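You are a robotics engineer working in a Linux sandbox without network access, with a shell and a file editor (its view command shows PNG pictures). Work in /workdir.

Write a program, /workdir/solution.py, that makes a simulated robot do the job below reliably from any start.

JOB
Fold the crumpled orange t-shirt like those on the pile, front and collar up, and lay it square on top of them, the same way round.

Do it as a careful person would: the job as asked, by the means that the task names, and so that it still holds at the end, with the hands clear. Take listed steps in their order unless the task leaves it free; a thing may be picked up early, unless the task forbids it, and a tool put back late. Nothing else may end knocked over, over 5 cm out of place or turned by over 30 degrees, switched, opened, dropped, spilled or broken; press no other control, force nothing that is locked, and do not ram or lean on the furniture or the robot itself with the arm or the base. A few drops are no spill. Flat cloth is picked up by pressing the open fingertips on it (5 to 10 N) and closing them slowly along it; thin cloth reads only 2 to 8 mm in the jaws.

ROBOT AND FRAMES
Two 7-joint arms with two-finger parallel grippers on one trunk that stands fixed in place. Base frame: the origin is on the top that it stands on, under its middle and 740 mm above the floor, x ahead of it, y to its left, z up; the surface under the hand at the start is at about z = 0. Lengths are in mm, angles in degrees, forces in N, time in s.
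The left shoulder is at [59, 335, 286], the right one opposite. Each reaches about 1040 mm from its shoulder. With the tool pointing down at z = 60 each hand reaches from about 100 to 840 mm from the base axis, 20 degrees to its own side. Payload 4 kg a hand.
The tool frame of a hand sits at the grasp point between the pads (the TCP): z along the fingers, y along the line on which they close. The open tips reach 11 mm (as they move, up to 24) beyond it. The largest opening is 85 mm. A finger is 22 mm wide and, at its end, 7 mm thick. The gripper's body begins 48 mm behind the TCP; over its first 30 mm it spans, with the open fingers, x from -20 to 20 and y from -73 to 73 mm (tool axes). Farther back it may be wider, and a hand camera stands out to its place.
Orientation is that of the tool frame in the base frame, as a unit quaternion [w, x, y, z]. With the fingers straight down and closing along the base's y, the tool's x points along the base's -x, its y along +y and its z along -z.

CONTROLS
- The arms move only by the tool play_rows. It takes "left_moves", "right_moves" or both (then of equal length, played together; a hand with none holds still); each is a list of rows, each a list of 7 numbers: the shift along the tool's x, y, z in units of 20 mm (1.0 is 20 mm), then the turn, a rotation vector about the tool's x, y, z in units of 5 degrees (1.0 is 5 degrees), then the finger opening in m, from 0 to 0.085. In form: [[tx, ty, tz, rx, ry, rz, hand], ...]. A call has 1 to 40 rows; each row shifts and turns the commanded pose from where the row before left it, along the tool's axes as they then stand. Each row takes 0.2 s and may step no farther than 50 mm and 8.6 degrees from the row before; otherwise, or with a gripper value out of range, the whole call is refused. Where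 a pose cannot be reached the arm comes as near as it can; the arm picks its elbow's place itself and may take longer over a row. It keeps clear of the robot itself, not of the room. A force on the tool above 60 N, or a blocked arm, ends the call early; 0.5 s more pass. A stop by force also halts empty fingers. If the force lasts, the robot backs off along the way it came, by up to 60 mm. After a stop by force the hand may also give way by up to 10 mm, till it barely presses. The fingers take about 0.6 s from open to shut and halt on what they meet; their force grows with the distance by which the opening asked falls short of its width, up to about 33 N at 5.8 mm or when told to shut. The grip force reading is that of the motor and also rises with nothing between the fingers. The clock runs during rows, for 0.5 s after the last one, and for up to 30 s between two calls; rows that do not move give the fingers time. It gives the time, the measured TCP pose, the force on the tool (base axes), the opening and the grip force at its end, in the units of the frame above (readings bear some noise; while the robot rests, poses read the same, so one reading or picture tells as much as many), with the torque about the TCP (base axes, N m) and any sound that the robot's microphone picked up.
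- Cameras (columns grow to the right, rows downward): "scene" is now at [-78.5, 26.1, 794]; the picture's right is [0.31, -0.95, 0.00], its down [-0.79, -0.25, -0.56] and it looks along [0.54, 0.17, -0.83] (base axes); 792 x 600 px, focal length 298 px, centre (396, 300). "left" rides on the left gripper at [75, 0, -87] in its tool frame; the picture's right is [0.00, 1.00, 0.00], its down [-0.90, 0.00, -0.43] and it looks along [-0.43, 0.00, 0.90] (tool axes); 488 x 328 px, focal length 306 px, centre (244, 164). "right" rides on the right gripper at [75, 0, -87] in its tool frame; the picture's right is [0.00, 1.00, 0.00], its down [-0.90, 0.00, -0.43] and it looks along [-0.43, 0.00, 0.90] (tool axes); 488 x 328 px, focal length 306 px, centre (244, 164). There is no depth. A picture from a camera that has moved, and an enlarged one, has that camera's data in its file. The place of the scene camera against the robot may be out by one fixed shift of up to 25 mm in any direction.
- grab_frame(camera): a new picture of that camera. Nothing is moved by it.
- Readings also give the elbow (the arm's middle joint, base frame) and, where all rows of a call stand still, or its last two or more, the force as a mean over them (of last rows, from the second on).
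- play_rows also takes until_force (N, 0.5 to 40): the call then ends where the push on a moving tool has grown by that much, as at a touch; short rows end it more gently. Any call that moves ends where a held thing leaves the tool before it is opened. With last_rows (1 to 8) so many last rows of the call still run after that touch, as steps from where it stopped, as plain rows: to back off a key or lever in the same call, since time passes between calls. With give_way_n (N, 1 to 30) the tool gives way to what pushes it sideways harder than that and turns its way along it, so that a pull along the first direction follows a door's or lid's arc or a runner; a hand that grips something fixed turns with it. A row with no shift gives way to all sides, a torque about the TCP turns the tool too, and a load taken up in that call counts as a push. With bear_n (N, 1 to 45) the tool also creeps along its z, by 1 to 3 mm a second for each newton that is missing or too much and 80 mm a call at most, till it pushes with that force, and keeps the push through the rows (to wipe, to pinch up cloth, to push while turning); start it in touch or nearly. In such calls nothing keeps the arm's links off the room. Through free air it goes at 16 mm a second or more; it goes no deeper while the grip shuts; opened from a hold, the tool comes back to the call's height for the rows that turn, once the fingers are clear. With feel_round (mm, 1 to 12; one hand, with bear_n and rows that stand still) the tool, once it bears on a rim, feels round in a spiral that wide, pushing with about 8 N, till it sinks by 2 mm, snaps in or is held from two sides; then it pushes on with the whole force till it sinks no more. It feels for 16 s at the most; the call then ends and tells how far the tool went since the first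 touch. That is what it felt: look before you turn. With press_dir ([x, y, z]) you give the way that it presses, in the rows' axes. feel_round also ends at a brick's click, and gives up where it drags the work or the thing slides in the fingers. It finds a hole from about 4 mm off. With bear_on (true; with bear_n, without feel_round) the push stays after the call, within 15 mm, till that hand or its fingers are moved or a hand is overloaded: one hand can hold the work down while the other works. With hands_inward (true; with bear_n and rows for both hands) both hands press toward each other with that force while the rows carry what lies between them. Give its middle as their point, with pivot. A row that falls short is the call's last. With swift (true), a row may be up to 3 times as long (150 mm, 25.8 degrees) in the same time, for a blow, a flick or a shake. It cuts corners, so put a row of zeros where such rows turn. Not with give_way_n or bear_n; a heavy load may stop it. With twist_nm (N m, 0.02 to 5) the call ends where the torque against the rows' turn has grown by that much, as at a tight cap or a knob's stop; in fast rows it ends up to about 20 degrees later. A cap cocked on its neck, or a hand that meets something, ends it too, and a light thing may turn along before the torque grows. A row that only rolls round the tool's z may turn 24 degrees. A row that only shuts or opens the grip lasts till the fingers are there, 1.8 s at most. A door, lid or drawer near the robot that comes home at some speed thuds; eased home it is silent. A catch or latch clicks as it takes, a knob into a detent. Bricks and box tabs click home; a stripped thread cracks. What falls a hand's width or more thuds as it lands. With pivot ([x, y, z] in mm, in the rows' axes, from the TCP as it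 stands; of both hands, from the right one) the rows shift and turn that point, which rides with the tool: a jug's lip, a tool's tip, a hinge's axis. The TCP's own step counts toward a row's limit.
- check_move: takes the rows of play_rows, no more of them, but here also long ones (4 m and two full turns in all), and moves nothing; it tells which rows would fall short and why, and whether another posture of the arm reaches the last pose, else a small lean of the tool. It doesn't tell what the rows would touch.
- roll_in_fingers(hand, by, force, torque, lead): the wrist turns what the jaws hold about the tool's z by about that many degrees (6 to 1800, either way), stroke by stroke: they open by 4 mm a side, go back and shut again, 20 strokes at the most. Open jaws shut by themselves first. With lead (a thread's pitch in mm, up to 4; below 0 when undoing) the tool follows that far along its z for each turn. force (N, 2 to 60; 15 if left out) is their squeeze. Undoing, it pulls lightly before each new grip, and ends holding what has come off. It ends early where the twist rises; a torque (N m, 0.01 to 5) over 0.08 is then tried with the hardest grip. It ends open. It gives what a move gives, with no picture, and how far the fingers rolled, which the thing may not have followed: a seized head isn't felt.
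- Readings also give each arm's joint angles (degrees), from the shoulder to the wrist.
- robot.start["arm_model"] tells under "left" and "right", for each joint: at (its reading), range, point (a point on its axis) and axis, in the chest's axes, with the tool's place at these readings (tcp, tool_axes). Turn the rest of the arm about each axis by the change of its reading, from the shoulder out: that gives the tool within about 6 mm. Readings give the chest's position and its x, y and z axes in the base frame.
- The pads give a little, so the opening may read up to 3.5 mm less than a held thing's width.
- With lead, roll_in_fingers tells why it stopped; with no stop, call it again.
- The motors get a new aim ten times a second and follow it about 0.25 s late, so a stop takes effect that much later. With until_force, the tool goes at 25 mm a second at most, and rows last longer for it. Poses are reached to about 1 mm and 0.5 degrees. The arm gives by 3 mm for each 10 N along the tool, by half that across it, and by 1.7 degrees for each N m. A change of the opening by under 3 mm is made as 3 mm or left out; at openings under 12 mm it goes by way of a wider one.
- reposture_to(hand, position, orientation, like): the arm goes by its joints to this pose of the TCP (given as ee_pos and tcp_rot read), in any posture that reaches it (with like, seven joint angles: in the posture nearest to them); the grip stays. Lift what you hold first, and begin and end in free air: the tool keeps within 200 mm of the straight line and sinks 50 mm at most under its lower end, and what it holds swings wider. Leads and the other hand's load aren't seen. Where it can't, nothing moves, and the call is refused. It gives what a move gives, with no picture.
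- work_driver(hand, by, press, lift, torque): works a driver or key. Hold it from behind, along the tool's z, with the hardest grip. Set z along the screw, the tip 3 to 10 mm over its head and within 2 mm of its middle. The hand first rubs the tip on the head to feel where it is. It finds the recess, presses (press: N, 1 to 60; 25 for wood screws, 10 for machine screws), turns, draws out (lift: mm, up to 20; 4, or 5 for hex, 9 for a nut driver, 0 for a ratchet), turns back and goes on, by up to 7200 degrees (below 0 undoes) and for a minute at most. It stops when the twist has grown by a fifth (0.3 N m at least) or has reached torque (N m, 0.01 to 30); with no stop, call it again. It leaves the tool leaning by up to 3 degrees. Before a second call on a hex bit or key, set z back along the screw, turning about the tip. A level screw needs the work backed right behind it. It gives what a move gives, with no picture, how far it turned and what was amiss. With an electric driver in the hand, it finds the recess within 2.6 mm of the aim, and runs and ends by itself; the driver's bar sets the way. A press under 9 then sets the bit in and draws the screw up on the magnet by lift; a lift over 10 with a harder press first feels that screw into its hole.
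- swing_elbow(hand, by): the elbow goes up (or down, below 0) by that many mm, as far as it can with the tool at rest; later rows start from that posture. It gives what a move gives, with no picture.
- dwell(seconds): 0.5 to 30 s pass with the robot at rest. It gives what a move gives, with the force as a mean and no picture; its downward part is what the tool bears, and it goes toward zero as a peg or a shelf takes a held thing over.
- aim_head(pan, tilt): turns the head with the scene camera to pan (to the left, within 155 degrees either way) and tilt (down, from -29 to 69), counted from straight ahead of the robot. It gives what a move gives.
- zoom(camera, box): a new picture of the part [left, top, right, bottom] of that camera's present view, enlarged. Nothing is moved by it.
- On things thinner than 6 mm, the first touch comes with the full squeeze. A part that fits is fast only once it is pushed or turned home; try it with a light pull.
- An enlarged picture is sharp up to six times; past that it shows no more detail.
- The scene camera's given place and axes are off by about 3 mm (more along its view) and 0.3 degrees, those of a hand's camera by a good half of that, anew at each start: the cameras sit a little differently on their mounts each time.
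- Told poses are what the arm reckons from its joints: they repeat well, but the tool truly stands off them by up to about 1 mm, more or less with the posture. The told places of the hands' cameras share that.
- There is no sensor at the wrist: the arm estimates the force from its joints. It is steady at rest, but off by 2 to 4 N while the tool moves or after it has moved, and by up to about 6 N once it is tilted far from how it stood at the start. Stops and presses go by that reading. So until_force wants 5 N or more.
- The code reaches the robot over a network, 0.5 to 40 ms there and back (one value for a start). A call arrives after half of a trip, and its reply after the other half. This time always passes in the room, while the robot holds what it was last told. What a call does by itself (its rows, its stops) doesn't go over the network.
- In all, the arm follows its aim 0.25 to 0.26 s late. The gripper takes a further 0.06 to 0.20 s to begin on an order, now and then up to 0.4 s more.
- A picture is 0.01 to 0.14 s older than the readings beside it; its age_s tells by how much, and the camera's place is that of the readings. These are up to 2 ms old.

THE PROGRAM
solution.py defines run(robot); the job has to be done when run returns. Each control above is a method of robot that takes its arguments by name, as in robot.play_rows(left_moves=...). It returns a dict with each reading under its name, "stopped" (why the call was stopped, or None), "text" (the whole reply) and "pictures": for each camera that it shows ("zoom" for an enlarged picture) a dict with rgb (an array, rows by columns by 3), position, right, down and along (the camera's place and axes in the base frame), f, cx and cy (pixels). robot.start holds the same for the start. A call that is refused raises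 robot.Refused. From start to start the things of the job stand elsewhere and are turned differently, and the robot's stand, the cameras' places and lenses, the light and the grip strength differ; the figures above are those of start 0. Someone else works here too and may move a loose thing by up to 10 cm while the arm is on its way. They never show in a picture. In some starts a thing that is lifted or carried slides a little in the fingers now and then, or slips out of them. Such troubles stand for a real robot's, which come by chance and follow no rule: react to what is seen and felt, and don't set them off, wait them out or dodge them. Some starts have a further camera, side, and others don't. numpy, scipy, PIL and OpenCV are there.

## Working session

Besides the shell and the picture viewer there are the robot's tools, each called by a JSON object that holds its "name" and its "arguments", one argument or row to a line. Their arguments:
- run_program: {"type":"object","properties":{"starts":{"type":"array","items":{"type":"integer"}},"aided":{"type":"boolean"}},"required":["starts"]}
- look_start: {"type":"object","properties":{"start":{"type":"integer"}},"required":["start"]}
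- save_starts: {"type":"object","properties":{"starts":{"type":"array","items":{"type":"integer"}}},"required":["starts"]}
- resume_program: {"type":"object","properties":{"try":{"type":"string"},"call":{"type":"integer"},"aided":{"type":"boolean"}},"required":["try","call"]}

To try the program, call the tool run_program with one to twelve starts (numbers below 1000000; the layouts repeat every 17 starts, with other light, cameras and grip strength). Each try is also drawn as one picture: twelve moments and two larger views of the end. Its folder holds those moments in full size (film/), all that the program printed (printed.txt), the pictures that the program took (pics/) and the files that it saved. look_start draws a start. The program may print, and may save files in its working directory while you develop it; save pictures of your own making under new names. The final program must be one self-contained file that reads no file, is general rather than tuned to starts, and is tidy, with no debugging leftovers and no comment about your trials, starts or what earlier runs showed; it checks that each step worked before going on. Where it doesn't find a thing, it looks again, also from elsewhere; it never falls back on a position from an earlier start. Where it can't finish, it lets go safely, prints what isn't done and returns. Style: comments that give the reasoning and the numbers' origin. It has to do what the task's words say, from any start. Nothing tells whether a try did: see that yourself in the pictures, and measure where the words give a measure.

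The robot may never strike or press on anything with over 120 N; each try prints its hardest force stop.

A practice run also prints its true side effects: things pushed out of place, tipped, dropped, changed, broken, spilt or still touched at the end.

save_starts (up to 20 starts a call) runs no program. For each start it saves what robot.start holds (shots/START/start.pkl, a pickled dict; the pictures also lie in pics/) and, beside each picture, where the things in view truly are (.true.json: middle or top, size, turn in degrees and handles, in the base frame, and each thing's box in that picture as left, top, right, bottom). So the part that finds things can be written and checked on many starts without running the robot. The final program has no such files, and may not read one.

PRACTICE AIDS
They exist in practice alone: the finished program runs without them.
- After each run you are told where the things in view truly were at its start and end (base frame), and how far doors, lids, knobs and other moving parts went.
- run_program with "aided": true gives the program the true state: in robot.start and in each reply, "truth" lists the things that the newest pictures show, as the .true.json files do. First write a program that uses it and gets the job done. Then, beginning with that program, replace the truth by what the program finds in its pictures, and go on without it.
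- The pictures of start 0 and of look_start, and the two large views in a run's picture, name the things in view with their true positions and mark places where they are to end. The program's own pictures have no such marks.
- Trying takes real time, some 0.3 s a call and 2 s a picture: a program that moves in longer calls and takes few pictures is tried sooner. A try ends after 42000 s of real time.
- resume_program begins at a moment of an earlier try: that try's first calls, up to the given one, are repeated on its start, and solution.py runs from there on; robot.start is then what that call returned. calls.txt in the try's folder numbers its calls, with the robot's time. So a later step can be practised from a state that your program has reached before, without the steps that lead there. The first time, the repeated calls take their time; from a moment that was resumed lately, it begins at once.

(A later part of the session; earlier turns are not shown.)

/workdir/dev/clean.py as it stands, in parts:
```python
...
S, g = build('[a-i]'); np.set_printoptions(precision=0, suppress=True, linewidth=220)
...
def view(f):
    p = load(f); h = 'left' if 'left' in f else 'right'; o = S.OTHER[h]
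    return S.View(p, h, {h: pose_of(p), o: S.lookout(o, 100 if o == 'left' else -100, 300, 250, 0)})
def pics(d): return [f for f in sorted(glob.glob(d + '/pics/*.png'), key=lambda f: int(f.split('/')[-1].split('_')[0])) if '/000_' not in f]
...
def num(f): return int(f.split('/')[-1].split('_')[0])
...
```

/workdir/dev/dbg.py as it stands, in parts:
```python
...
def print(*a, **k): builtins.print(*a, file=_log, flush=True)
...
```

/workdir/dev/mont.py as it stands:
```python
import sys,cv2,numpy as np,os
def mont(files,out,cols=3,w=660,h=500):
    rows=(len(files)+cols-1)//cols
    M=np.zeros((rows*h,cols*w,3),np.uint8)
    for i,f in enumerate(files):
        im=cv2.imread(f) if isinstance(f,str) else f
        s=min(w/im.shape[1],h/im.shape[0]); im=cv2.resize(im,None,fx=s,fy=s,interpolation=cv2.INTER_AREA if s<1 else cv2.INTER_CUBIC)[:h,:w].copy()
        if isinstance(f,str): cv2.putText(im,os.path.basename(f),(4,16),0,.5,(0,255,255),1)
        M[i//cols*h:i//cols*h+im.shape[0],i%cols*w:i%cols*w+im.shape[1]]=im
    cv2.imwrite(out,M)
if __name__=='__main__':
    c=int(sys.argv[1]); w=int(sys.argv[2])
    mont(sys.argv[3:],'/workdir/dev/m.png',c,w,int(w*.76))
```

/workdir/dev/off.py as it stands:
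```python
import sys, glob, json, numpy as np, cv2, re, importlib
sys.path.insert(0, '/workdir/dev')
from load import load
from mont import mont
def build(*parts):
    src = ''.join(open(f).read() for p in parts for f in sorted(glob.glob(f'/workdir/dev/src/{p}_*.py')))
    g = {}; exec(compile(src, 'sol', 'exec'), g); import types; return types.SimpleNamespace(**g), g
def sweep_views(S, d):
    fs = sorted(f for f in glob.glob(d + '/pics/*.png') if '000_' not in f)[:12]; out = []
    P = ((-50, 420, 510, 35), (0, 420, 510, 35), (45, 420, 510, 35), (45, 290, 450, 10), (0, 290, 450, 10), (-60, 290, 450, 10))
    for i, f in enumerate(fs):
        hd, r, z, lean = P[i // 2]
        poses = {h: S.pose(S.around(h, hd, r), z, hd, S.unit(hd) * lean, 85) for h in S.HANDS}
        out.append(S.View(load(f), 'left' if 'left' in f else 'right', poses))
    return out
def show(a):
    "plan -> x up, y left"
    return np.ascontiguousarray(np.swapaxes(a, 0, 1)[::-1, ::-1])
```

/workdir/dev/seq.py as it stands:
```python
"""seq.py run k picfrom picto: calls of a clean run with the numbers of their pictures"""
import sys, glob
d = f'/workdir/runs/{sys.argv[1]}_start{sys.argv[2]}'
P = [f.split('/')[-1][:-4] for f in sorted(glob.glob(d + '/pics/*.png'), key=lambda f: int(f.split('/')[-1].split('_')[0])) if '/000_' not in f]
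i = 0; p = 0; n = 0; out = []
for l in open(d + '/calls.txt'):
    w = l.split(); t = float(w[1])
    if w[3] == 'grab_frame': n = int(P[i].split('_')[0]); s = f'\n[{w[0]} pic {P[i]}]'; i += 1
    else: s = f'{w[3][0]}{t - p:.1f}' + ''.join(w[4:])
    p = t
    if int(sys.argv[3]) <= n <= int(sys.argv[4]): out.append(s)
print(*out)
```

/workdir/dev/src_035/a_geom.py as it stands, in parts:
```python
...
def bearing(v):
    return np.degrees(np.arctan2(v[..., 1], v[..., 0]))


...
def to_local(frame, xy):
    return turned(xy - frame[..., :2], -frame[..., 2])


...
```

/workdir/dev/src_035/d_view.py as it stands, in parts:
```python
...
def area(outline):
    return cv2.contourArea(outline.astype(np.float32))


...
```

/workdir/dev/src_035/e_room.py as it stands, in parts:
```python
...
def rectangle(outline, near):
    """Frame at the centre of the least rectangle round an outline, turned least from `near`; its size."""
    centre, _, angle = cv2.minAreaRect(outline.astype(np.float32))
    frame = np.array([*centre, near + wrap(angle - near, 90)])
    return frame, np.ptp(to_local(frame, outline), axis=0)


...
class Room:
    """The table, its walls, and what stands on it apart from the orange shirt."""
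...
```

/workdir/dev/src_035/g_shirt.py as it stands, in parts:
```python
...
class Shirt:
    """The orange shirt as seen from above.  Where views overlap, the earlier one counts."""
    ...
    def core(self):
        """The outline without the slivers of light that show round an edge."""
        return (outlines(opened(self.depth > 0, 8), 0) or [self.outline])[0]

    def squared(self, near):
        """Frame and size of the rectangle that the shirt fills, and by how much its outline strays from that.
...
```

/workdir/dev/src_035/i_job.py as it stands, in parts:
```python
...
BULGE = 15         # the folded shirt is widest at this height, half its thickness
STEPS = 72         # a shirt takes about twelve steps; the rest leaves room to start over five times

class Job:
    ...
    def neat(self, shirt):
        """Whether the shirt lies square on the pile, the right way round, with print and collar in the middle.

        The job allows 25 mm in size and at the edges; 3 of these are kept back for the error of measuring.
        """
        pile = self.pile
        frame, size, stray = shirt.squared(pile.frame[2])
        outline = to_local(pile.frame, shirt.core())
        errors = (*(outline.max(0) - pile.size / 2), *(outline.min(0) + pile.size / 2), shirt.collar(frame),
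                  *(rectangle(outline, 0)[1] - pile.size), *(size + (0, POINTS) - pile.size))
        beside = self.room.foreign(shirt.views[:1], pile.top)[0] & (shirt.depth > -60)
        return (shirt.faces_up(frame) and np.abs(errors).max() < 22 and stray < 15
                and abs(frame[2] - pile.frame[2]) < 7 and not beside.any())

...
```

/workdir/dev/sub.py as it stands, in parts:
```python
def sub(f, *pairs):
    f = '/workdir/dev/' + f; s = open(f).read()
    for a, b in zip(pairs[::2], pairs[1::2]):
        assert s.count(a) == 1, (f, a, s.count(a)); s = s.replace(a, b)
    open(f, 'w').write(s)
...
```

View /workdir/dev/e.png

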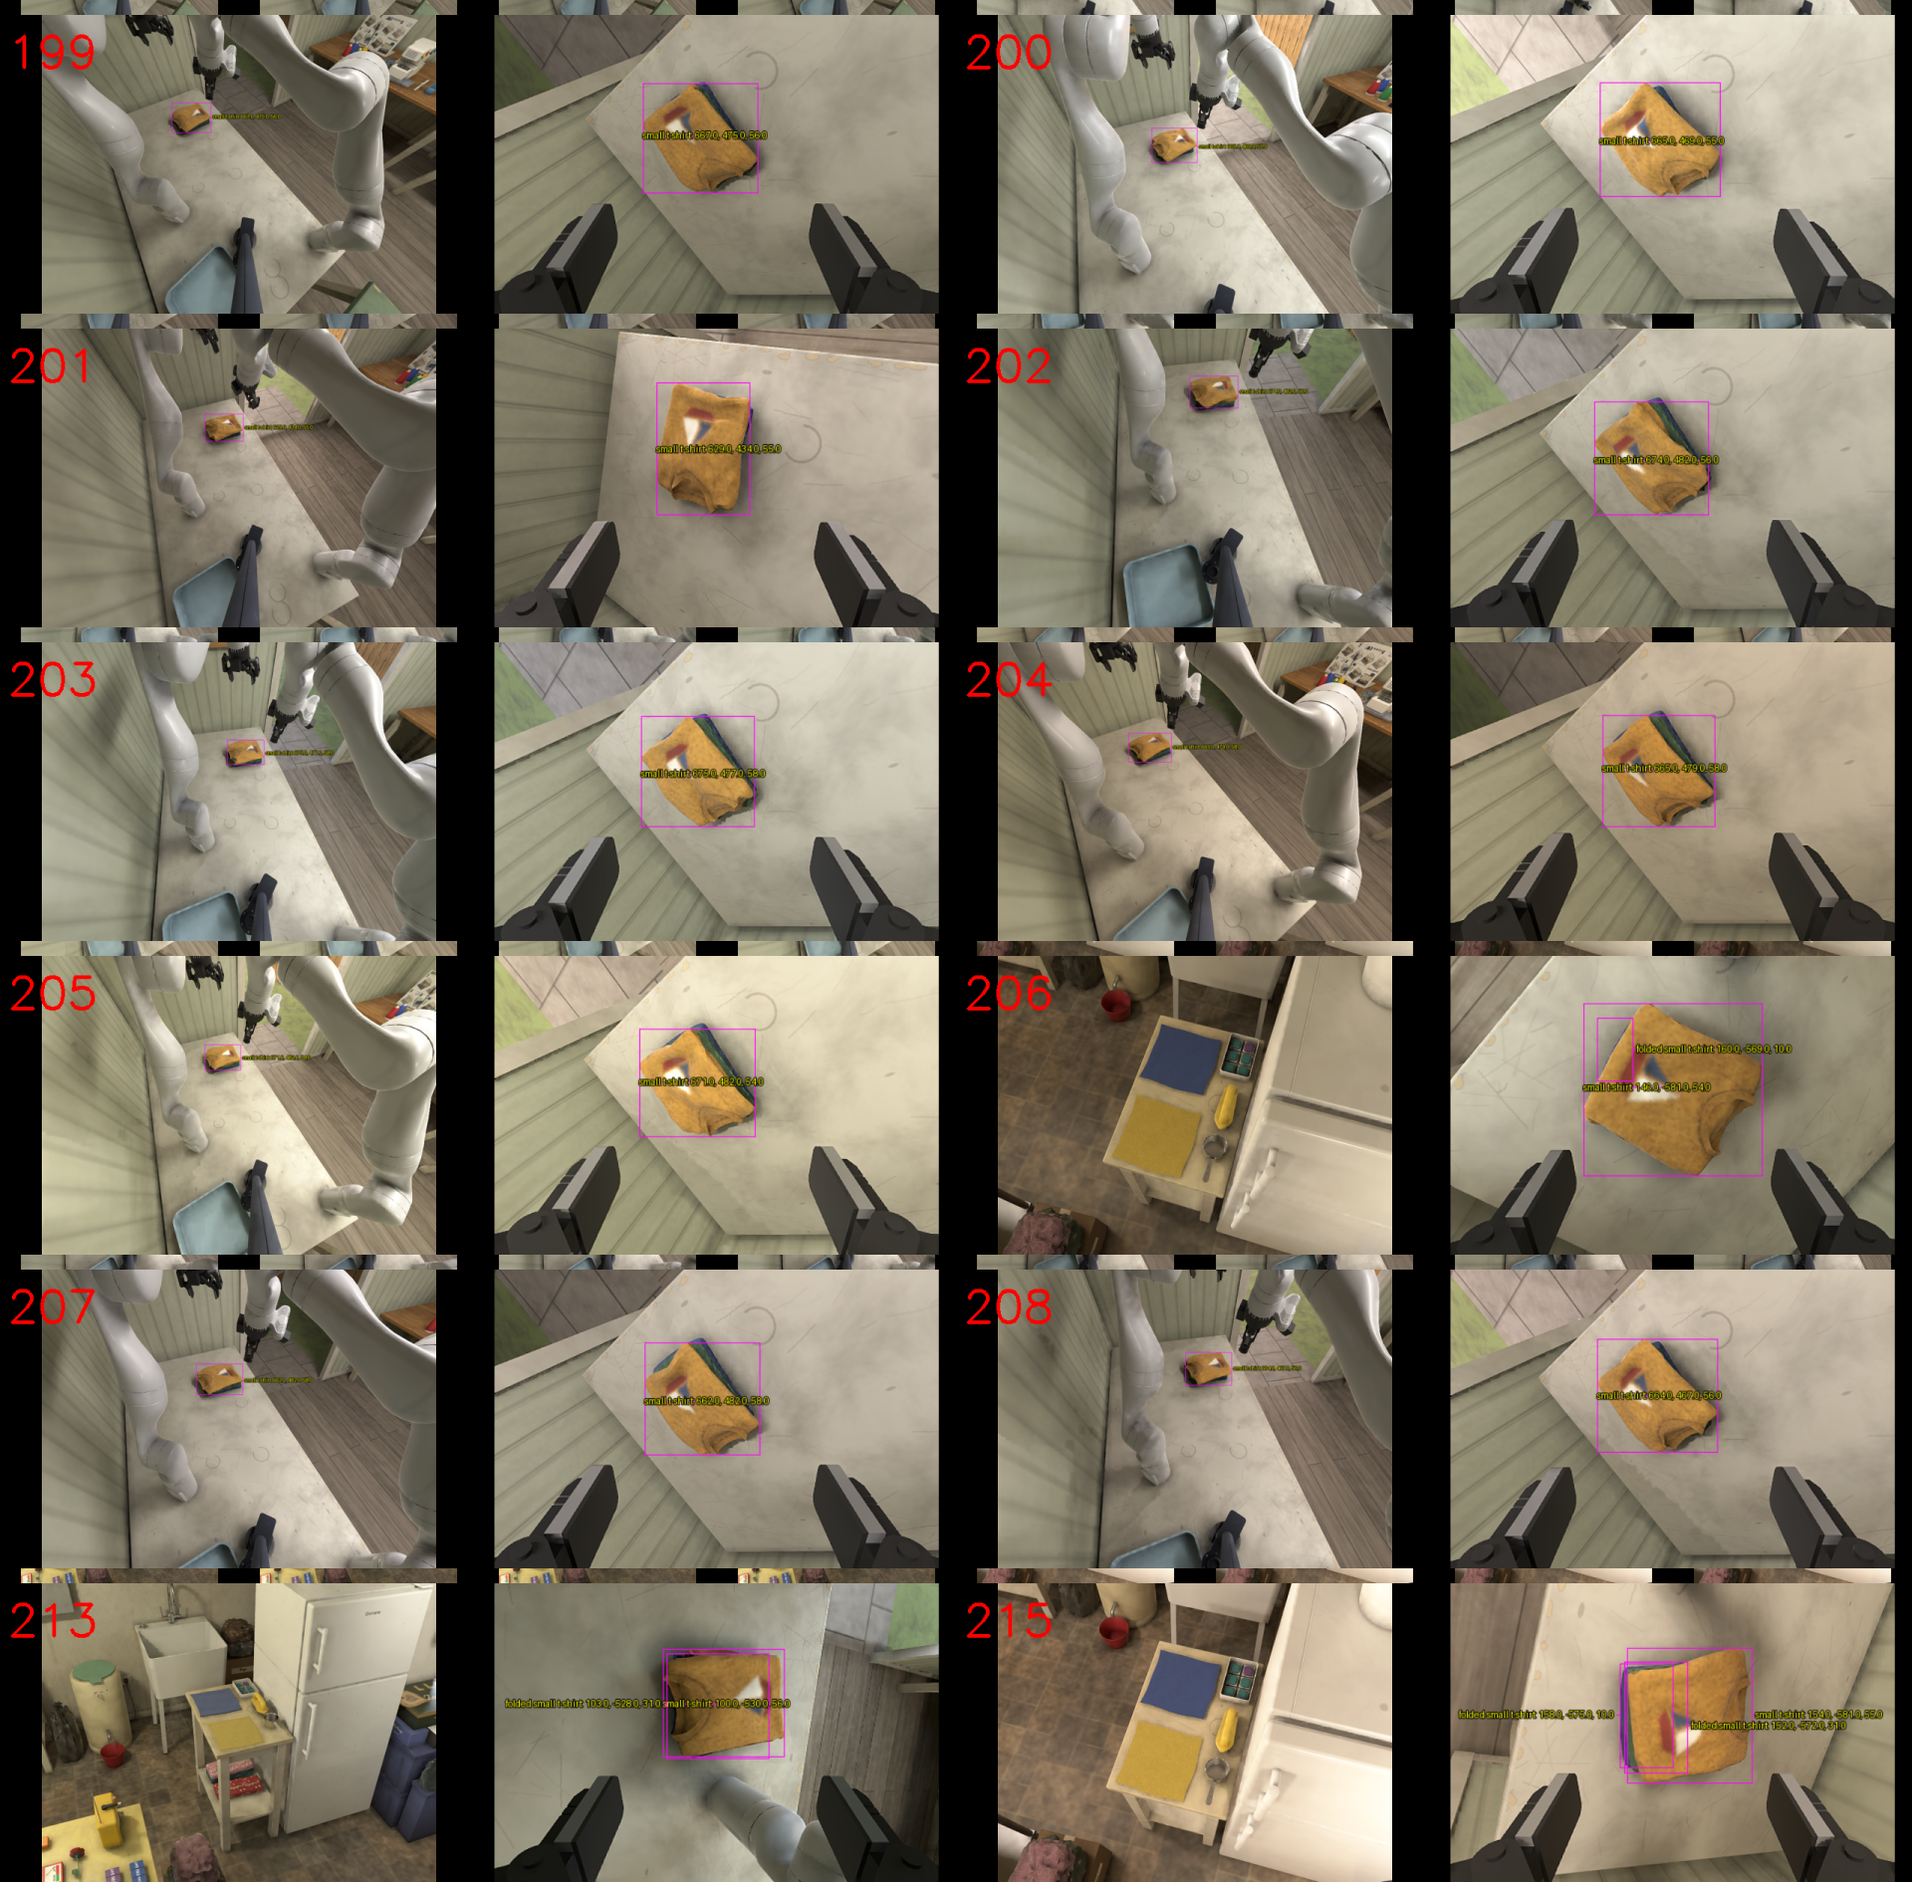

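View /workdir/dev/m.png

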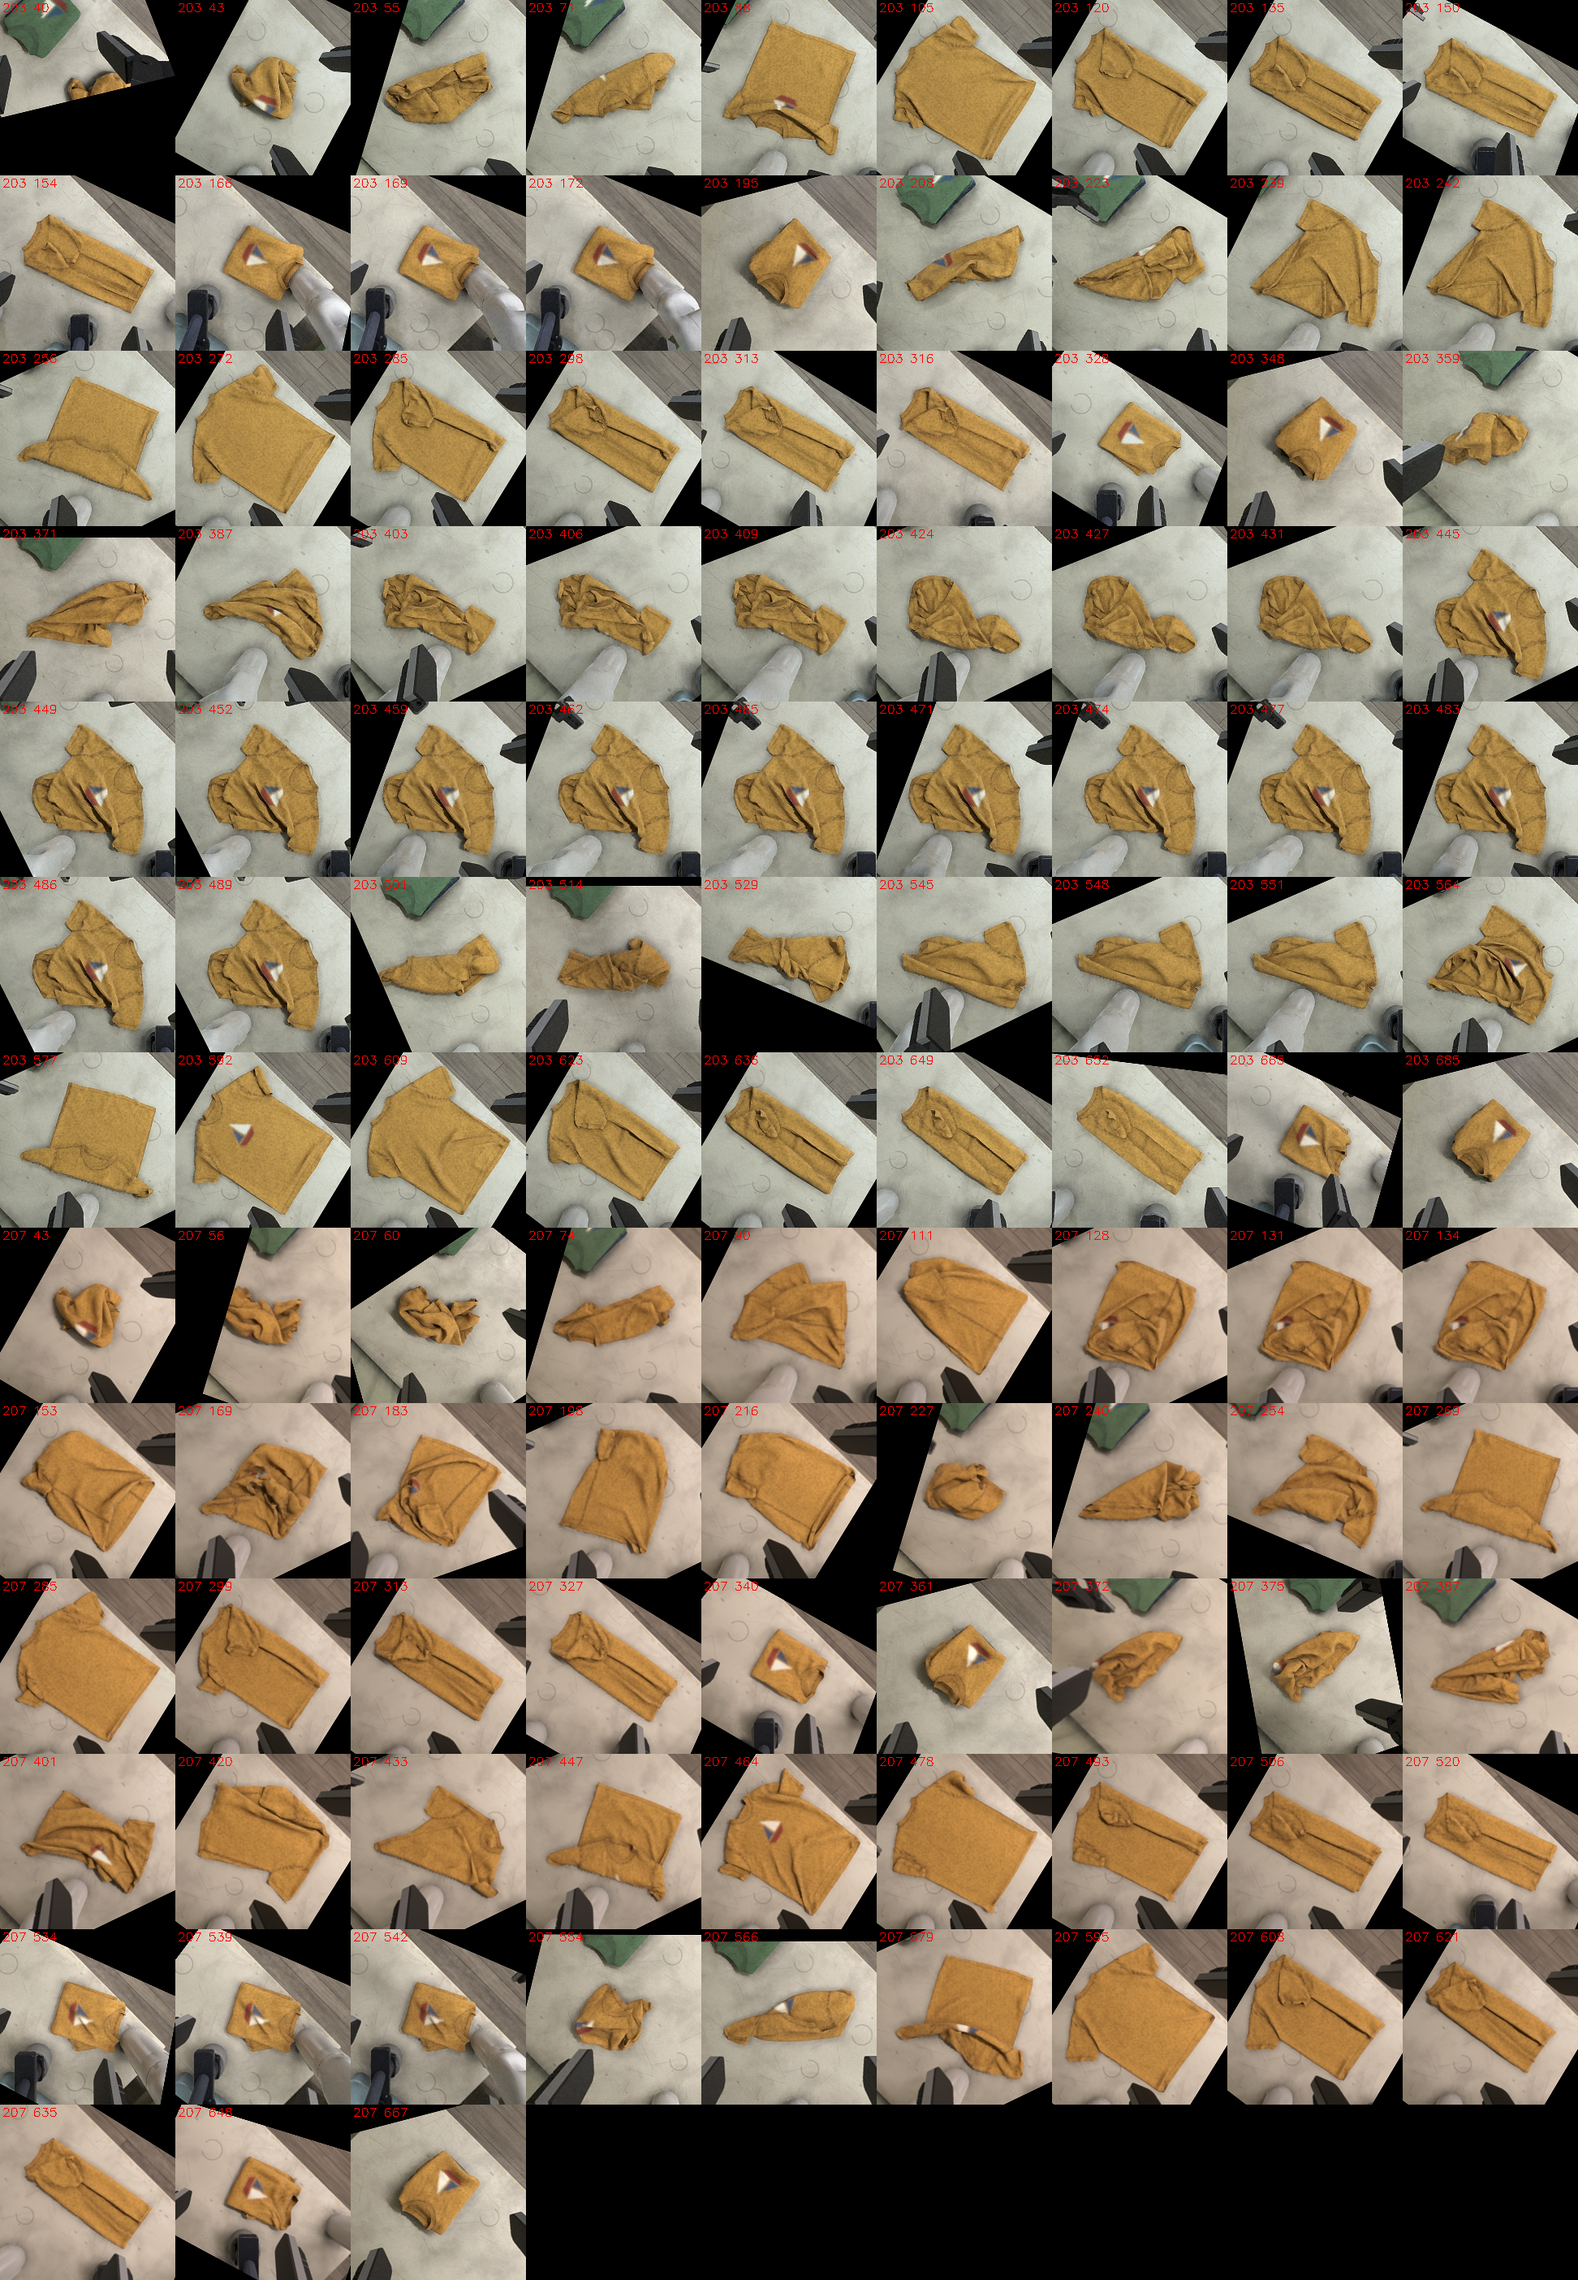

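```bash
cd /workdir/dev; cat > o5.py <<'EOF'
from clean import *
L = [('035', k, n) for k, n in ((199, 202), (200, 209), (201, 199), (202, 341), (203, 195), (203, 348), (203, 685), (204, 257), (205, 230), (206, 222), (207, 361), (207, 667), (208, 208), (213, 191), (215, 199))]
L += [('034', k, n) for k, n in ((187, 236), (188, 216), (190, 346), (190, 840), (191, 404), (192, 219), (193, 461), (194, 290), (195, 469), (195, 662), (197, 400), (189, 971), (196, 422))]
for run, k, n in L[int(sys.argv[1])::2]:
    d = f'/workdir/runs/{run}_start{k}'; R = S.Room([view(f) for f in pics(d)[:12]]); f, = [f for f in pics(d) if num(f) == n]
    sh = S.Shirt([view(f)], R, 57); fr = S.rectangle(sh.outline, 0)[0]; fr, size, stray = sh.squared(S.bearing(fr[:2] - sh.print.mean(0)) - 90); o = sh.core(); loc = S.to_local(fr, o)
    b = (abs(loc) - size / 2).max(1)
    print(k, n, 'stray %.1f out %.1f in %.1f' % (stray, b.max(), -np.percentile(b, 10)), 'at', loc[b.argmax()], 'fill %.3f' % (S.area(o) / S.rectangle(o, 0)[1].prod()), flush=True)
EOF
python3 o5.py 0 > /tmp/a0 & python3 o5.py 1 > /tmp/a1; wait; sort /tmp/a0 /tmp/a1; python3 seq.py 035 206 190 235; python3 seq.py 035 207 26 990 | sed 's/ pic / /; s/_left/L/; s/_right/R/' | grep -E "p0\.[789] p[01]\.|p1\.[0-3] p0\.[789]"
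```

```text
187 236 stray 10.5 out 10.5 in 6.2 at [  63. -117.] fill 0.852
188 216 stray 8.7 out 8.7 in 7.6 at [ 51. 114.] fill 0.859
189 971 stray 10.3 out 10.3 in 8.2 at [ 34. 115.] fill 0.852
190 346 stray 6.9 out 6.7 in 6.9 at [-99.  76.] fill 0.886
190 840 stray 12.7 out 12.7 in 6.4 at [ 39. 119.] fill 0.877
191 404 stray 10.1 out 10.1 in 9.7 at [-103.   74.] fill 0.847
192 219 stray 9.9 out 8.5 in 9.9 at [ 70. 114.] fill 0.857
193 461 stray 8.7 out 8.7 in 8.2 at [-107.   41.] fill 0.849
194 290 stray 7.4 out 7.4 in 5.3 at [ 37. 111.] fill 0.894
195 469 stray 12.2 out 12.2 in 6.6 at [ 24. 116.] fill 0.848
195 662 stray 7.7 out 7.7 in 6.9 at [-98.  85.] fill 0.874
196 422 stray 6.7 out 6.7 in 2.3 at [ 44. 114.] fill 0.917
197 400 stray 12.2 out 12.2 in 6.7 at [ 37. 118.] fill 0.847
199 202 stray 8.4 out 8.4 in 5.6 at [ 40. 110.] fill 0.883
200 209 stray 14.6 out 14.6 in 7.7 at [108.  13.] fill 0.843
201 199 stray 9.5 out 9.5 in 6.9 at [  64. -119.] fill 0.857
202 341 stray 13.4 out 13.4 in 7.1 at [ 51. 123.] fill 0.839
203 195 stray 13.5 out 13.5 in 9.7 at [  69. -123.] fill 0.808
203 348 stray 10.3 out 9.0 in 10.3 at [106.  58.] fill 0.842
203 685 stray 8.1 out 7.5 in 8.1 at [98. 49.] fill 0.868
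204 257 stray 10.3 out 10.3 in 6.4 at [-100.   85.] fill 0.870
205 230 stray 10.4 out 10.4 in 8.1 at [103.  68.] fill 0.833
206 222 stray 8.9 out 8.9 in 7.4 at [-105.   73.] fill 0.874
207 361 stray 12.5 out 8.5 in 12.5 at [ 16. 112.] fill 0.847
207 667 stray 8.2 out 8.2 in 6.8 at [ 47. 115.] fill 0.871
208 208 stray 7.2 out 7.2 in 6.5 at [ 36. 113.] fill 0.879
213 191 stray 8.8 out 8.8 in 4.6 at [ 41. 114.] fill 0.893
215 199 stray 9.4 out 9.2 in 9.4 at [-108.   73.] fill 0.875

[158 pic 192_right] p3.9 
[160 pic 194_right] p4.0 r1.6 p2.1 p3.7 p0.9 p1.1 p2.1 
[168 pic 203_right] p3.3 p2.5 r2.6 r1.4 
[173 pic 208_left] 
[174 pic 209_right] p1.4 p1.7 p1.5 p3.1 p4.8 p4.3 p2.3 p0.9 p1.2 r3.0 p3.1 
[186 pic 222_left] p4.8 r2.0 p1.6 p3.3 p1.5 p1.0 p2.5 
[194 pic 231_left]
[470 525R] p1.4 p1.9 p5.5 p3.9 p1.7 p0.7 p1.3 p2.3 
```

```bash
cd /workdir/dev; python3 - <<'EOF'
from sub import *
sub('src/i_job.py',
    "STEPS = 72         # a shirt takes about twelve steps; the rest leaves room to start over five times",
    "STEPS = 96         # a shirt takes about twelve steps; the rest leaves room to start over seven times",
    "        The job allows 25 mm in size and at the edges; 3 of these are kept back for the error of measuring.\n",
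    "        The job allows 25 mm in size and at the edges, and 15 for what sticks out; an eighth of each is kept\n"
    "        back for the error of measuring.\n",
    "and stray < 15\n", "and stray < 13\n")
EOF
bash t8all.sh > /tmp/t8_after.txt 2>&1;  grep -E "^(##|end|Try|Not|Trace|.*Error)" /tmp/t8_after.txt | cut -c1-160; cd ..; cp -r dev/src dev/src_036; cat dev/src/*_*.py > solution.py; python3 -c "import solution"; grep -n -i -E "\b(trial|debug|todo|earlier run|starts? [0-9])|open\(|imwrite|np\.(save|load)|truth" solution.py; grep -n "print(" solution.py
```

```text
## 0
end 325.8 38.346257492 [655. 484.  46.]  wall 194(look_at) arm 115(look_at) lim 34(look_atl6) err 0 repost 1
## 2
end 336.9 43.543299548 [ 138. -555.  -89.]  wall 258(look_at) arm 154(look_at) lim 18(look_atr6) err 0 repost 0
## 9
end 360.9 43.018651227 [ 100. -505.  -89.]  wall 109(look_at) arm 198(look_at) lim 16(look_atr4) err 0 repost 1
## 14
end 276.7 33.24096988 [619. 448.  46.]  wall 216(look_at) arm 118(look_at) lim 11(look_atl6) err 0 repost 2
1474:                print('while letting go:', trouble)
1748:            print('Not done: the shirt does not lie folded and square on the pile.')
1753:                print('While sliding the pile back:', trouble)
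1756:            print('Not done: the pile is not back in its place.')
1767:            print('Trying again:', trouble)
```

{"name": "run_program", "arguments": {
  "starts": [209,210,211,212,214,216,218,220,221,223,230,232],
  "aided": false
}}

```text
start 209: the program ran to its end; ended at 781 s after 337 calls; force stops 0; side effects: none; picture: runs/036_start209/film.png
truly, at the start (base frame, mm): small t-shirt middle [361.0, 213.0, 24.0], its own corners (two of the hem, then the upper outer ends) [[331.0, 154.0, 1.0], [435.0, 187.0, 1.0], [327.0, 269.0, 1.0], [406.0, 183.0, 11.0]], the middle of its top edge [321.0, 220.0, 2.0], 22% lying open; folded small t-shirt middle [655.0, 484.0, 31.0], turned 46.0 degrees; folded small t-shirt middle [661.0, 489.0, 10.0], turned 44.0 degrees
truly, at the end (base frame, mm): small t-shirt middle [659.0, 477.0, 58.0], its own corners (two of the hem, then the upper outer ends) [[561.0, 492.0, 52.0], [625.0, 578.0, 59.0], [697.0, 509.0, 63.0], [598.0, 444.0, 48.0]], the middle of its top edge [580.0, 546.0, 45.0], 27% lying open

start 210: the program ran to its end; ended at 386 s after 168 calls; force stops 0; side effects: none; picture: runs/036_start210/film.png
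truly, at the start (base frame, mm): small t-shirt middle [343.0, 235.0, 24.0], its own corners (two of the hem, then the upper outer ends) [[301.0, 184.0, 1.0], [410.0, 194.0, 1.0], [322.0, 297.0, 1.0], [381.0, 196.0, 11.0]], the middle of its top edge [305.0, 251.0, 2.0], 22% lying open; folded small t-shirt middle [655.0, 484.0, 31.0], turned 46.0 degrees; folded small t-shirt middle [661.0, 489.0, 10.0], turned 44.0 degrees
truly, at the end (base frame, mm): small t-shirt middle [669.0, 490.0, 56.0], its own corners (two of the hem, then the upper outer ends) [[589.0, 541.0, 59.0], [627.0, 574.0, 59.0], [702.0, 530.0, 51.0], [663.0, 544.0, 65.0]], the middle of its top edge [600.0, 568.0, 44.0], 26% lying open

start 211: the program ran to its end; ended at 914 s after 396 calls; force stops 0; side effects: none; picture: runs/036_start211/film.png
truly, at the start (base frame, mm): small t-shirt middle [413.0, 222.0, 24.0], its own corners (two of the hem, then the upper outer ends) [[355.0, 191.0, 1.0], [460.0, 159.0, 1.0], [417.0, 287.0, 1.0], [433.0, 172.0, 11.0]], the middle of its top edge [384.0, 251.0, 2.0], 22% lying open; folded small t-shirt middle [655.0, 484.0, 31.0], turned 46.0 degrees; folded small t-shirt middle [661.0, 489.0, 10.0], turned 44.0 degrees
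truly, at the end (base frame, mm): small t-shirt middle [670.0, 477.0, 56.0], its own corners (two of the hem, then the upper outer ends) [[577.0, 502.0, 49.0], [645.0, 543.0, 46.0], [688.0, 526.0, 56.0], [634.0, 541.0, 64.0]], the middle of its top edge [579.0, 549.0, 43.0], 28% lying open

start 212: the program ran to its end; ended at 415 s after 180 calls; force stops 0; side effects: none; picture: runs/036_start212/film.png
truly, at the start (base frame, mm): small t-shirt middle [330.0, 263.0, 24.0], its own corners (two of the hem, then the upper outer ends) [[298.0, 205.0, 1.0], [404.0, 235.0, 1.0], [298.0, 320.0, 1.0], [374.0, 231.0, 11.0]], the middle of its top edge [290.0, 271.0, 2.0], 22% lying open; folded small t-shirt middle [655.0, 484.0, 31.0], turned 46.0 degrees; folded small t-shirt middle [661.0, 489.0, 10.0], turned 44.0 degrees
truly, at the end (base frame, mm): small t-shirt middle [662.0, 489.0, 56.0], its own corners (two of the hem, then the upper outer ends) [[572.0, 538.0, 58.0], [616.0, 560.0, 52.0], [718.0, 554.0, 50.0], [625.0, 551.0, 56.0]], the middle of its top edge [588.0, 570.0, 43.0], 26% lying open

start 214: the program ran to its end; ended at 918 s after 416 calls; force stops 0; side effects: none; picture: runs/036_start214/film.png
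truly, at the start (base frame, mm): small t-shirt middle [422.0, 281.0, 24.0], its own corners (two of the hem, then the upper outer ends) [[386.0, 225.0, 1.0], [493.0, 249.0, 1.0], [393.0, 340.0, 1.0], [464.0, 247.0, 11.0]], the middle of its top edge [382.0, 292.0, 2.0], 22% lying open; folded small t-shirt middle [655.0, 484.0, 31.0], turned 46.0 degrees; folded small t-shirt middle [661.0, 489.0, 10.0], turned 44.0 degrees
truly, at the end (base frame, mm): small t-shirt middle [672.0, 473.0, 55.0], its own corners (two of the hem, then the upper outer ends) [[597.0, 481.0, 53.0], [631.0, 544.0, 48.0], [707.0, 530.0, 50.0], [620.0, 471.0, 50.0]], the middle of its top edge [579.0, 546.0, 43.0], 28% lying open

start 216: the program ran to its end; ended at 455 s after 205 calls; force stops 0; side effects: none; picture: runs/036_start216/film.png
truly, at the start (base frame, mm): small t-shirt middle [377.0, 169.0, 24.0], its own corners (two of the hem, then the upper outer ends) [[329.0, 124.0, 1.0], [438.0, 119.0, 1.0], [365.0, 233.0, 1.0], [409.0, 125.0, 11.0]], the middle of its top edge [342.0, 189.0, 2.0], 22% lying open; folded small t-shirt middle [655.0, 484.0, 31.0], turned 46.0 degrees; folded small t-shirt middle [661.0, 489.0, 10.0], turned 44.0 degrees
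truly, at the end (base frame, mm): small t-shirt middle [666.0, 482.0, 56.0], its own corners (two of the hem, then the upper outer ends) [[559.0, 515.0, 49.0], [616.0, 562.0, 43.0], [727.0, 543.0, 55.0], [605.0, 464.0, 63.0]], the middle of its top edge [586.0, 552.0, 48.0], 25% lying open

start 218: the program ran to its end; ended at 933 s after 414 calls; force stops 0; side effects: none; picture: runs/036_start218/film.png
truly, at the start (base frame, mm): small t-shirt middle [336.0, 188.0, 24.0], its own corners (two of the hem, then the upper outer ends) [[310.0, 127.0, 1.0], [412.0, 168.0, 1.0], [298.0, 241.0, 1.0], [383.0, 161.0, 11.0]], the middle of its top edge [295.0, 192.0, 2.0], 22% lying open; folded small t-shirt middle [619.0, 448.0, 31.0], turned 46.0 degrees; folded small t-shirt middle [626.0, 454.0, 10.0], turned 44.0 degrees
truly, at the end (base frame, mm): small t-shirt middle [631.0, 437.0, 57.0], its own corners (two of the hem, then the upper outer ends) [[551.0, 484.0, 52.0], [599.0, 513.0, 51.0], [654.0, 498.0, 52.0], [598.0, 433.0, 51.0]], the middle of its top edge [543.0, 511.0, 44.0], 26% lying open
Trying again: no free way for the hands

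start 220: the program ran to its end; ended at 413 s after 182 calls; force stops 0; side effects: none; picture: runs/036_start220/film.png
truly, at the start (base frame, mm): small t-shirt middle [378.0, 270.0, 24.0], its own corners (two of the hem, then the upper outer ends) [[327.0, 227.0, 1.0], [436.0, 217.0, 1.0], [368.0, 334.0, 1.0], [407.0, 224.0, 11.0]], the middle of its top edge [343.0, 292.0, 2.0], 22% lying open; folded small t-shirt middle [655.0, 484.0, 31.0], turned 46.0 degrees; folded small t-shirt middle [661.0, 489.0, 10.0], turned 44.0 degrees
truly, at the end (base frame, mm): small t-shirt middle [663.0, 477.0, 55.0], its own corners (two of the hem, then the upper outer ends) [[588.0, 503.0, 45.0], [642.0, 546.0, 47.0], [704.0, 515.0, 51.0], [593.0, 483.0, 52.0]], the middle of its top edge [580.0, 561.0, 44.0], 27% lying open

start 221: the program ran to its end; ended at 514 s after 228 calls; force stops 0; side effects: none; picture: runs/036_start221/film.png
truly, at the start (base frame, mm): small t-shirt middle [428.0, 216.0, 24.0], its own corners (two of the hem, then the upper outer ends) [[401.0, 156.0, 1.0], [504.0, 195.0, 1.0], [391.0, 270.0, 1.0], [475.0, 189.0, 11.0]], the middle of its top edge [387.0, 221.0, 2.0], 22% lying open; folded small t-shirt middle [655.0, 484.0, 31.0], turned 46.0 degrees; folded small t-shirt middle [661.0, 489.0, 10.0], turned 44.0 degrees
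truly, at the end (base frame, mm): small t-shirt middle [667.0, 491.0, 57.0], its own corners (two of the hem, then the upper outer ends) [[579.0, 534.0, 55.0], [626.0, 575.0, 55.0], [684.0, 543.0, 52.0], [620.0, 506.0, 48.0]], the middle of its top edge [600.0, 572.0, 44.0], 27% lying open

start 223: the program ran to its end; ended at 407 s after 181 calls; force stops 0; side effects: none; picture: runs/036_start223/film.png
truly, at the start (base frame, mm): 
truly, at the end (base frame, mm): small t-shirt middle [149.0, -564.0, 57.0], its own corners (two of the hem, then the upper outer ends) [[201.0, -523.0, 45.0], [233.0, -573.0, 44.0], [164.0, -597.0, 50.0], [179.0, -461.0, 44.0]], the middle of its top edge [262.0, -543.0, 39.0], 28% lying open; folded small t-shirt middle [145.0, -562.0, 31.0], turned -73.0 degrees; folded small t-shirt middle [152.0, -564.0, 10.0], turned -75.0 degrees

start 230: the program ran to its end; ended at 744 s after 316 calls; force stops 0; side effects: none; picture: runs/036_start230/film.png
truly, at the start (base frame, mm): small t-shirt middle [139.0, -98.0, 24.0], its own corners (two of the hem, then the upper outer ends) [[134.0, -32.0, 1.0], [62.0, -115.0, 1.0], [197.0, -128.0, 1.0], [85.0, -96.0, 11.0]], the middle of its top edge [177.0, -83.0, 2.0], 22% lying open; folded small t-shirt middle [79.0, -505.0, 31.0], turned -89.0 degrees; folded small t-shirt middle [78.0, -513.0, 10.0], turned -91.0 degrees
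truly, at the end (base frame, mm): small t-shirt middle [103.0, -516.0, 57.0], its own corners (two of the hem, then the upper outer ends) [[146.0, -459.0, 43.0], [201.0, -532.0, 46.0], [157.0, -571.0, 59.0], [102.0, -467.0, 58.0]], the middle of its top edge [209.0, -481.0, 40.0], 28% lying open; folded small t-shirt middle [96.0, -512.0, 31.0], turned -68.0 degrees; folded small t-shirt middle [101.0, -516.0, 10.0], turned -71.0 degrees

start 232: the program ran to its end; ended at 497 s after 212 calls; force stops 0; side effects: none; picture: runs/036_start232/film.png
truly, at the start (base frame, mm): 
truly, at the end (base frame, mm): small t-shirt middle [139.0, -583.0, 54.0], its own corners (two of the hem, then the upper outer ends) [[204.0, -543.0, 59.0], [237.0, -612.0, 47.0], [183.0, -641.0, 53.0], [192.0, -581.0, 49.0]], the middle of its top edge [250.0, -563.0, 43.0], 29% lying open; folded small t-shirt middle [147.0, -563.0, 31.0], turned -74.0 degrees; folded small t-shirt middle [153.0, -564.0, 10.0], turned -76.0 degrees
```

```bash
cd /workdir/dev; python3 packs.py 036 "209 210 211 212 214 216 218 220 221 223 230 232"; python3 - <<'EOF'
import cv2, glob
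from mont import mont
ims = []
for d in sorted(glob.glob('/workdir/runs/036_*')):
    im = cv2.imread(d + '/film.png'); h, w = im.shape[:2]
    im = im[int(h * .6):, w // 2:].copy(); cv2.putText(im, d[-3:], (30, 60), 0, 1.5, (0, 0, 255), 3); ims.append(im)
    print(d[-3:], sorted(glob.glob(d + '/pics/*.png'))[-1][-14:], end='; ')
mont(ims, 'e.png', 3, 640, 400)
EOF
```

```text
     pile 39 [654. 483.  47.] [189. 226.]
209 195 half  [ 188. -111. -214.] [179. 210.] stray 12 collar 17.0 print 3020 [ 24. -33.]
     pile 199 [654. 482.  47.] [188. 227.]
209 217 stack [654. 478.  48.] [193. 208.] stray 10 collar -8.0 print 2788 [  5. -42.] edges [15. -3.  8. -3.] rect [23. -9.] size [  4. -11.] turn 0 beside 0
209 365 half  [ 213.  -83. -207.] [176. 211.] stray 8 collar 28.0 print 2752 [ 20. -41.]
     pile 368 [654. 482.  47.] [188. 227.]
209 384 stack [655. 481.  47.] [185. 203.] stray 13 collar -5.0 print 2664 [  1. -41.] edges [ 6. -6.  5. -1.] rect [10. -8.] size [ -3. -17.] turn 0 beside 0
     pile 40 [657. 484.  47.] [189. 227.]
210 181 half  [ 198.  -76. -207.] [176. 204.] stray 16 collar 14.0 print 3184 [ 22. -35.]
     pile 184 [656. 486.  47.] [190. 228.]
210 202 stack [665. 492.  43.] [174. 207.] stray 10 collar 4.0 print 2844 [ 11. -39.] edges [-13.   2.  16.  -4.] rect [ 1. -6.] size [-16. -14.] turn -4 beside 0
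     pile 40 [658. 483.  47.] [190. 226.]
211 266 half  [ 196.  -70. -204.] [192. 210.] stray 8 collar 15.0 print 2480 [  5. -30.]
     pile 270 [657. 483.  47.] [190. 227.]
211 287 stack [661. 489.  48.] [196. 213.] stray 11 collar -10.0 print 2404 [ -9. -45.] edges [ 8. -2. 19.  4.] rect [27.  2.] size [ 7. -6.] turn 1 beside 0
     pile 298 [653. 481.  49.] [188. 229.]
     pile 428 [657. 484.  47.] [189. 228.]
211 447 stack [664. 484.  51.] [193. 214.] stray 11 collar -1.0 print 2572 [ -2. -41.] edges [11.  5. 10. -3.] rect [18.  3.] size [ 3. -6.] turn 3 beside 0
     pile 39 [657. 482.  48.] [187. 226.]
     pile 198 [658. 483.  47.] [188. 227.]
212 214 stack [660. 491.  47.] [177. 210.] stray 11 collar 8.0 print 2864 [  4. -45.] edges [-6. -2.  8.  3.] rect [ 4. -4.] size [-10.  -9.] turn 0 beside 0
     pile 39 [657. 482.  47.] [190. 226.]
     pile 231 [657. 483.  48.] [189. 228.]
214 247 stack [662. 477.  47.] [207. 225.] stray 11 collar -8.0 print 2712 [  0. -38.] edges [17. 10. 14.  1.] rect [31.  9.] size [18.  5.] turn -1 beside 0
     pile 259 [648. 481.  48.] [188. 227.]
     pile 450 [657. 483.  48.] [190. 227.]
214 466 stack [664. 479.  48.] [177. 222.] stray 11 collar -5.0 print 2780 [  3. -32.] edges [-1.  8.  0.  1.] rect [-1.  9.] size [-13.   2.] turn 1 beside 0
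     pile 40 [655. 480.  47.] [189. 227.]
216 219 half  [ 204.  -86. -217.] [170. 207.] stray 7 collar 17.0 print 2660 [ 17. -38.]
     pile 223 [657. 482.  47.] [189. 228.]
216 242 stack [661. 479.  49.] [176. 211.] stray 8 collar 0.0 print 2704 [ 14. -47.] edges [-4. -0. -3. -6.] rect [-7. -7.] size [-14. -10.] turn 1 beside 0
     pile 41 [618. 443.  47.] [189. 226.]
218 208 half  [ 167. -113. -214.] [180. 228.] stray 9 collar 15.0 print 2748 [  8. -24.]
     pile 211 [621. 443.  48.] [188. 226.]
218 226 stack [611. 445.  50.] [185. 224.] stray 13 collar -13.0 print 2640 [ -8. -33.] edges [15.  1. -2. 16.] rect [ 9. 19.] size [-3.  6.] turn 2 beside 0
     pile 326 [617. 447.  48.] [189. 227.]
218 448 half  [ 176.  -68. -209.] [171. 213.] stray 7 collar 21.0 print 2748 [  6. -34.]
     pile 451 [622. 445.  47.] [188. 227.]
218 467 stack [619. 443.  48.] [175. 209.] stray 10 collar -6.0 print 2544 [ -5. -37.] edges [ 4. -2. -5. -2.] rect [-1. -3.] size [-13. -10.] turn 1 beside 0
     pile 39 [654. 482.  47.] [189. 228.]
220 196 half  [ 203. -114. -220.] [176. 215.] stray 12 collar 6.0 print 2740 [ 36. -32.]
     pile 199 [653. 481.  47.] [190. 228.]
220 217 stack [657. 484.  46.] [175. 224.] stray 9 collar 2.0 print 2772 [ 12. -34.] edges [-7.  1.  1.  6.] rect [-6.  7.] size [-16.   3.] turn -1 beside 0
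     pile 39 [658. 482.  47.] [190. 227.]
221 246 half  [ 181. -115. -213.] [176. 218.] stray 20 collar 16.0 print 3016 [ 16. -21.]
     pile 249 [657. 484.  47.] [191. 228.]
221 266 stack [665. 492.  44.] [182. 211.] stray 8 collar 6.0 print 2844 [  8. -36.] edges [-13.  -2.  17.  -0.] rect [ 3. -7.] size [-9. -9.] turn -3 beside 0
     pile 33 [ 127. -557.  -89.] [192. 226.]
223 175 half  [399.  73. -13.] [179. 212.] stray 21 collar 34.0 print 2744 [ 12. -42.]
     pile 178 [ 128. -554.  -90.] [190. 230.]
     pile 187 [ 278. -521.  -75.] [193. 227.]
223 206 stack [ 290. -524.  -77.] [190. 217.] stray 8 collar 7.0 print 2348 [ 20. -39.] edges [ -0. -14.  11.  12.] rect [10. -1.] size [-2. -2.] turn -2 beside 0
223 215 stack [ 159. -566.  -75.] [190. 222.] stray 8 collar 5.0 print 2192 [ 22. -46.] edges [  -5.  129.   15. -122.] rect [11.  2.] size [-2.  3.] turn -1 beside 0
     pile 34 [  84. -504.  -90.] [190. 226.]
230 186 half  [321. 127. -15.] [193. 223.] stray 11 collar 10.0 print 2420 [  3. -26.]
     pile 189 [  84. -503.  -88.] [187. 223.]
     pile 198 [ 318. -464.  -74.] [187. 225.]
230 215 stack [ 315. -466.  -77.] [194. 219.] stray 15 collar -3.0 print 2844 [  6. -36.] edges [14.  2. 15.  4.] rect [29.  6.] size [7. 2.] turn -3 beside 0
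230 217 stack [ 316. -467.  -78.] [192. 220.] stray 15 collar -6.0 print 2732 [  5. -36.] edges [12.  3. 15.  5.] rect [27.  8.] size [5. 3.] turn -3 beside 0
230 219 stack [ 316. -467.  -78.] [191. 220.] stray 16 collar -4.0 print 2724 [  5. -37.] edges [11.  3. 15.  5.] rect [26.  8.] size [5. 3.] turn -3 beside 0
230 221 stack [ 316. -467.  -77.] [194. 220.] stray 16 collar -4.0 print 2820 [  5. -37.] edges [14.  3. 15.  5.] rect [28.  9.] size [7. 3.] turn -3 beside 0
230 323 half  [322. 140.  -3.] [172. 216.] stray 9 collar 10.0 print 2872 [  7. -29.]
     pile 325 [ 322. -463.  -74.] [186. 224.]
230 343 stack [ 328. -467.  -80.] [187. 212.] stray 13 collar -5.0 print 2916 [ 13. -28.] edges [-1. -8. 15.  7.] rect [13. -1.] size [ 1. -4.] turn -5 beside 0
230 352 stack [ 124. -529.  -76.] [183. 218.] stray 10 collar 3.0 print 2568 [  7. -39.] edges [  -4.  210.   15. -204.] rect [11.  6.] size [-3.  2.] turn -2 beside 0
230 360 half  [  93. -527.  -70.] [202. 242.] stray 11 collar -2.0 print 3068 [ 10. -45.]
     pile 33 [ 123. -555.  -89.] [190. 223.]
232 213 half  [389.  98. -15.] [180. 210.] stray 15 collar 28.0 print 2884 [ 10. -34.]
     pile 215 [ 129. -553.  -88.] [191. 228.]
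     pile 224 [ 279. -526.  -76.] [191. 223.]
232 241 stack [ 282. -530.  -79.] [189. 212.] stray 8 collar 12.0 print 2804 [ 14. -42.] edges [-1. -3. 16.  1.] rect [15. -2.] size [-2. -3.] turn -4 beside 0
232 249 stack [ 145. -573.  -77.] [188. 219.] stray 10 collar 12.0 print 2900 [ 13. -47.] edges [  -5.  143.   20. -138.] rect [16.  5.] size [-3.  4.] turn -1 beside 0
209 s/384_left.png; 210 s/202_left.png; 211 s/447_left.png; 212 s/214_left.png; 214 s/466_left.png; 216 s/242_left.png; 218 s/467_left.png; 220 s/217_left.png; 221 s/266_left.png; 223 s/215_left.png; 230 s/360_left.png; 232 s/249_left.png; 
```

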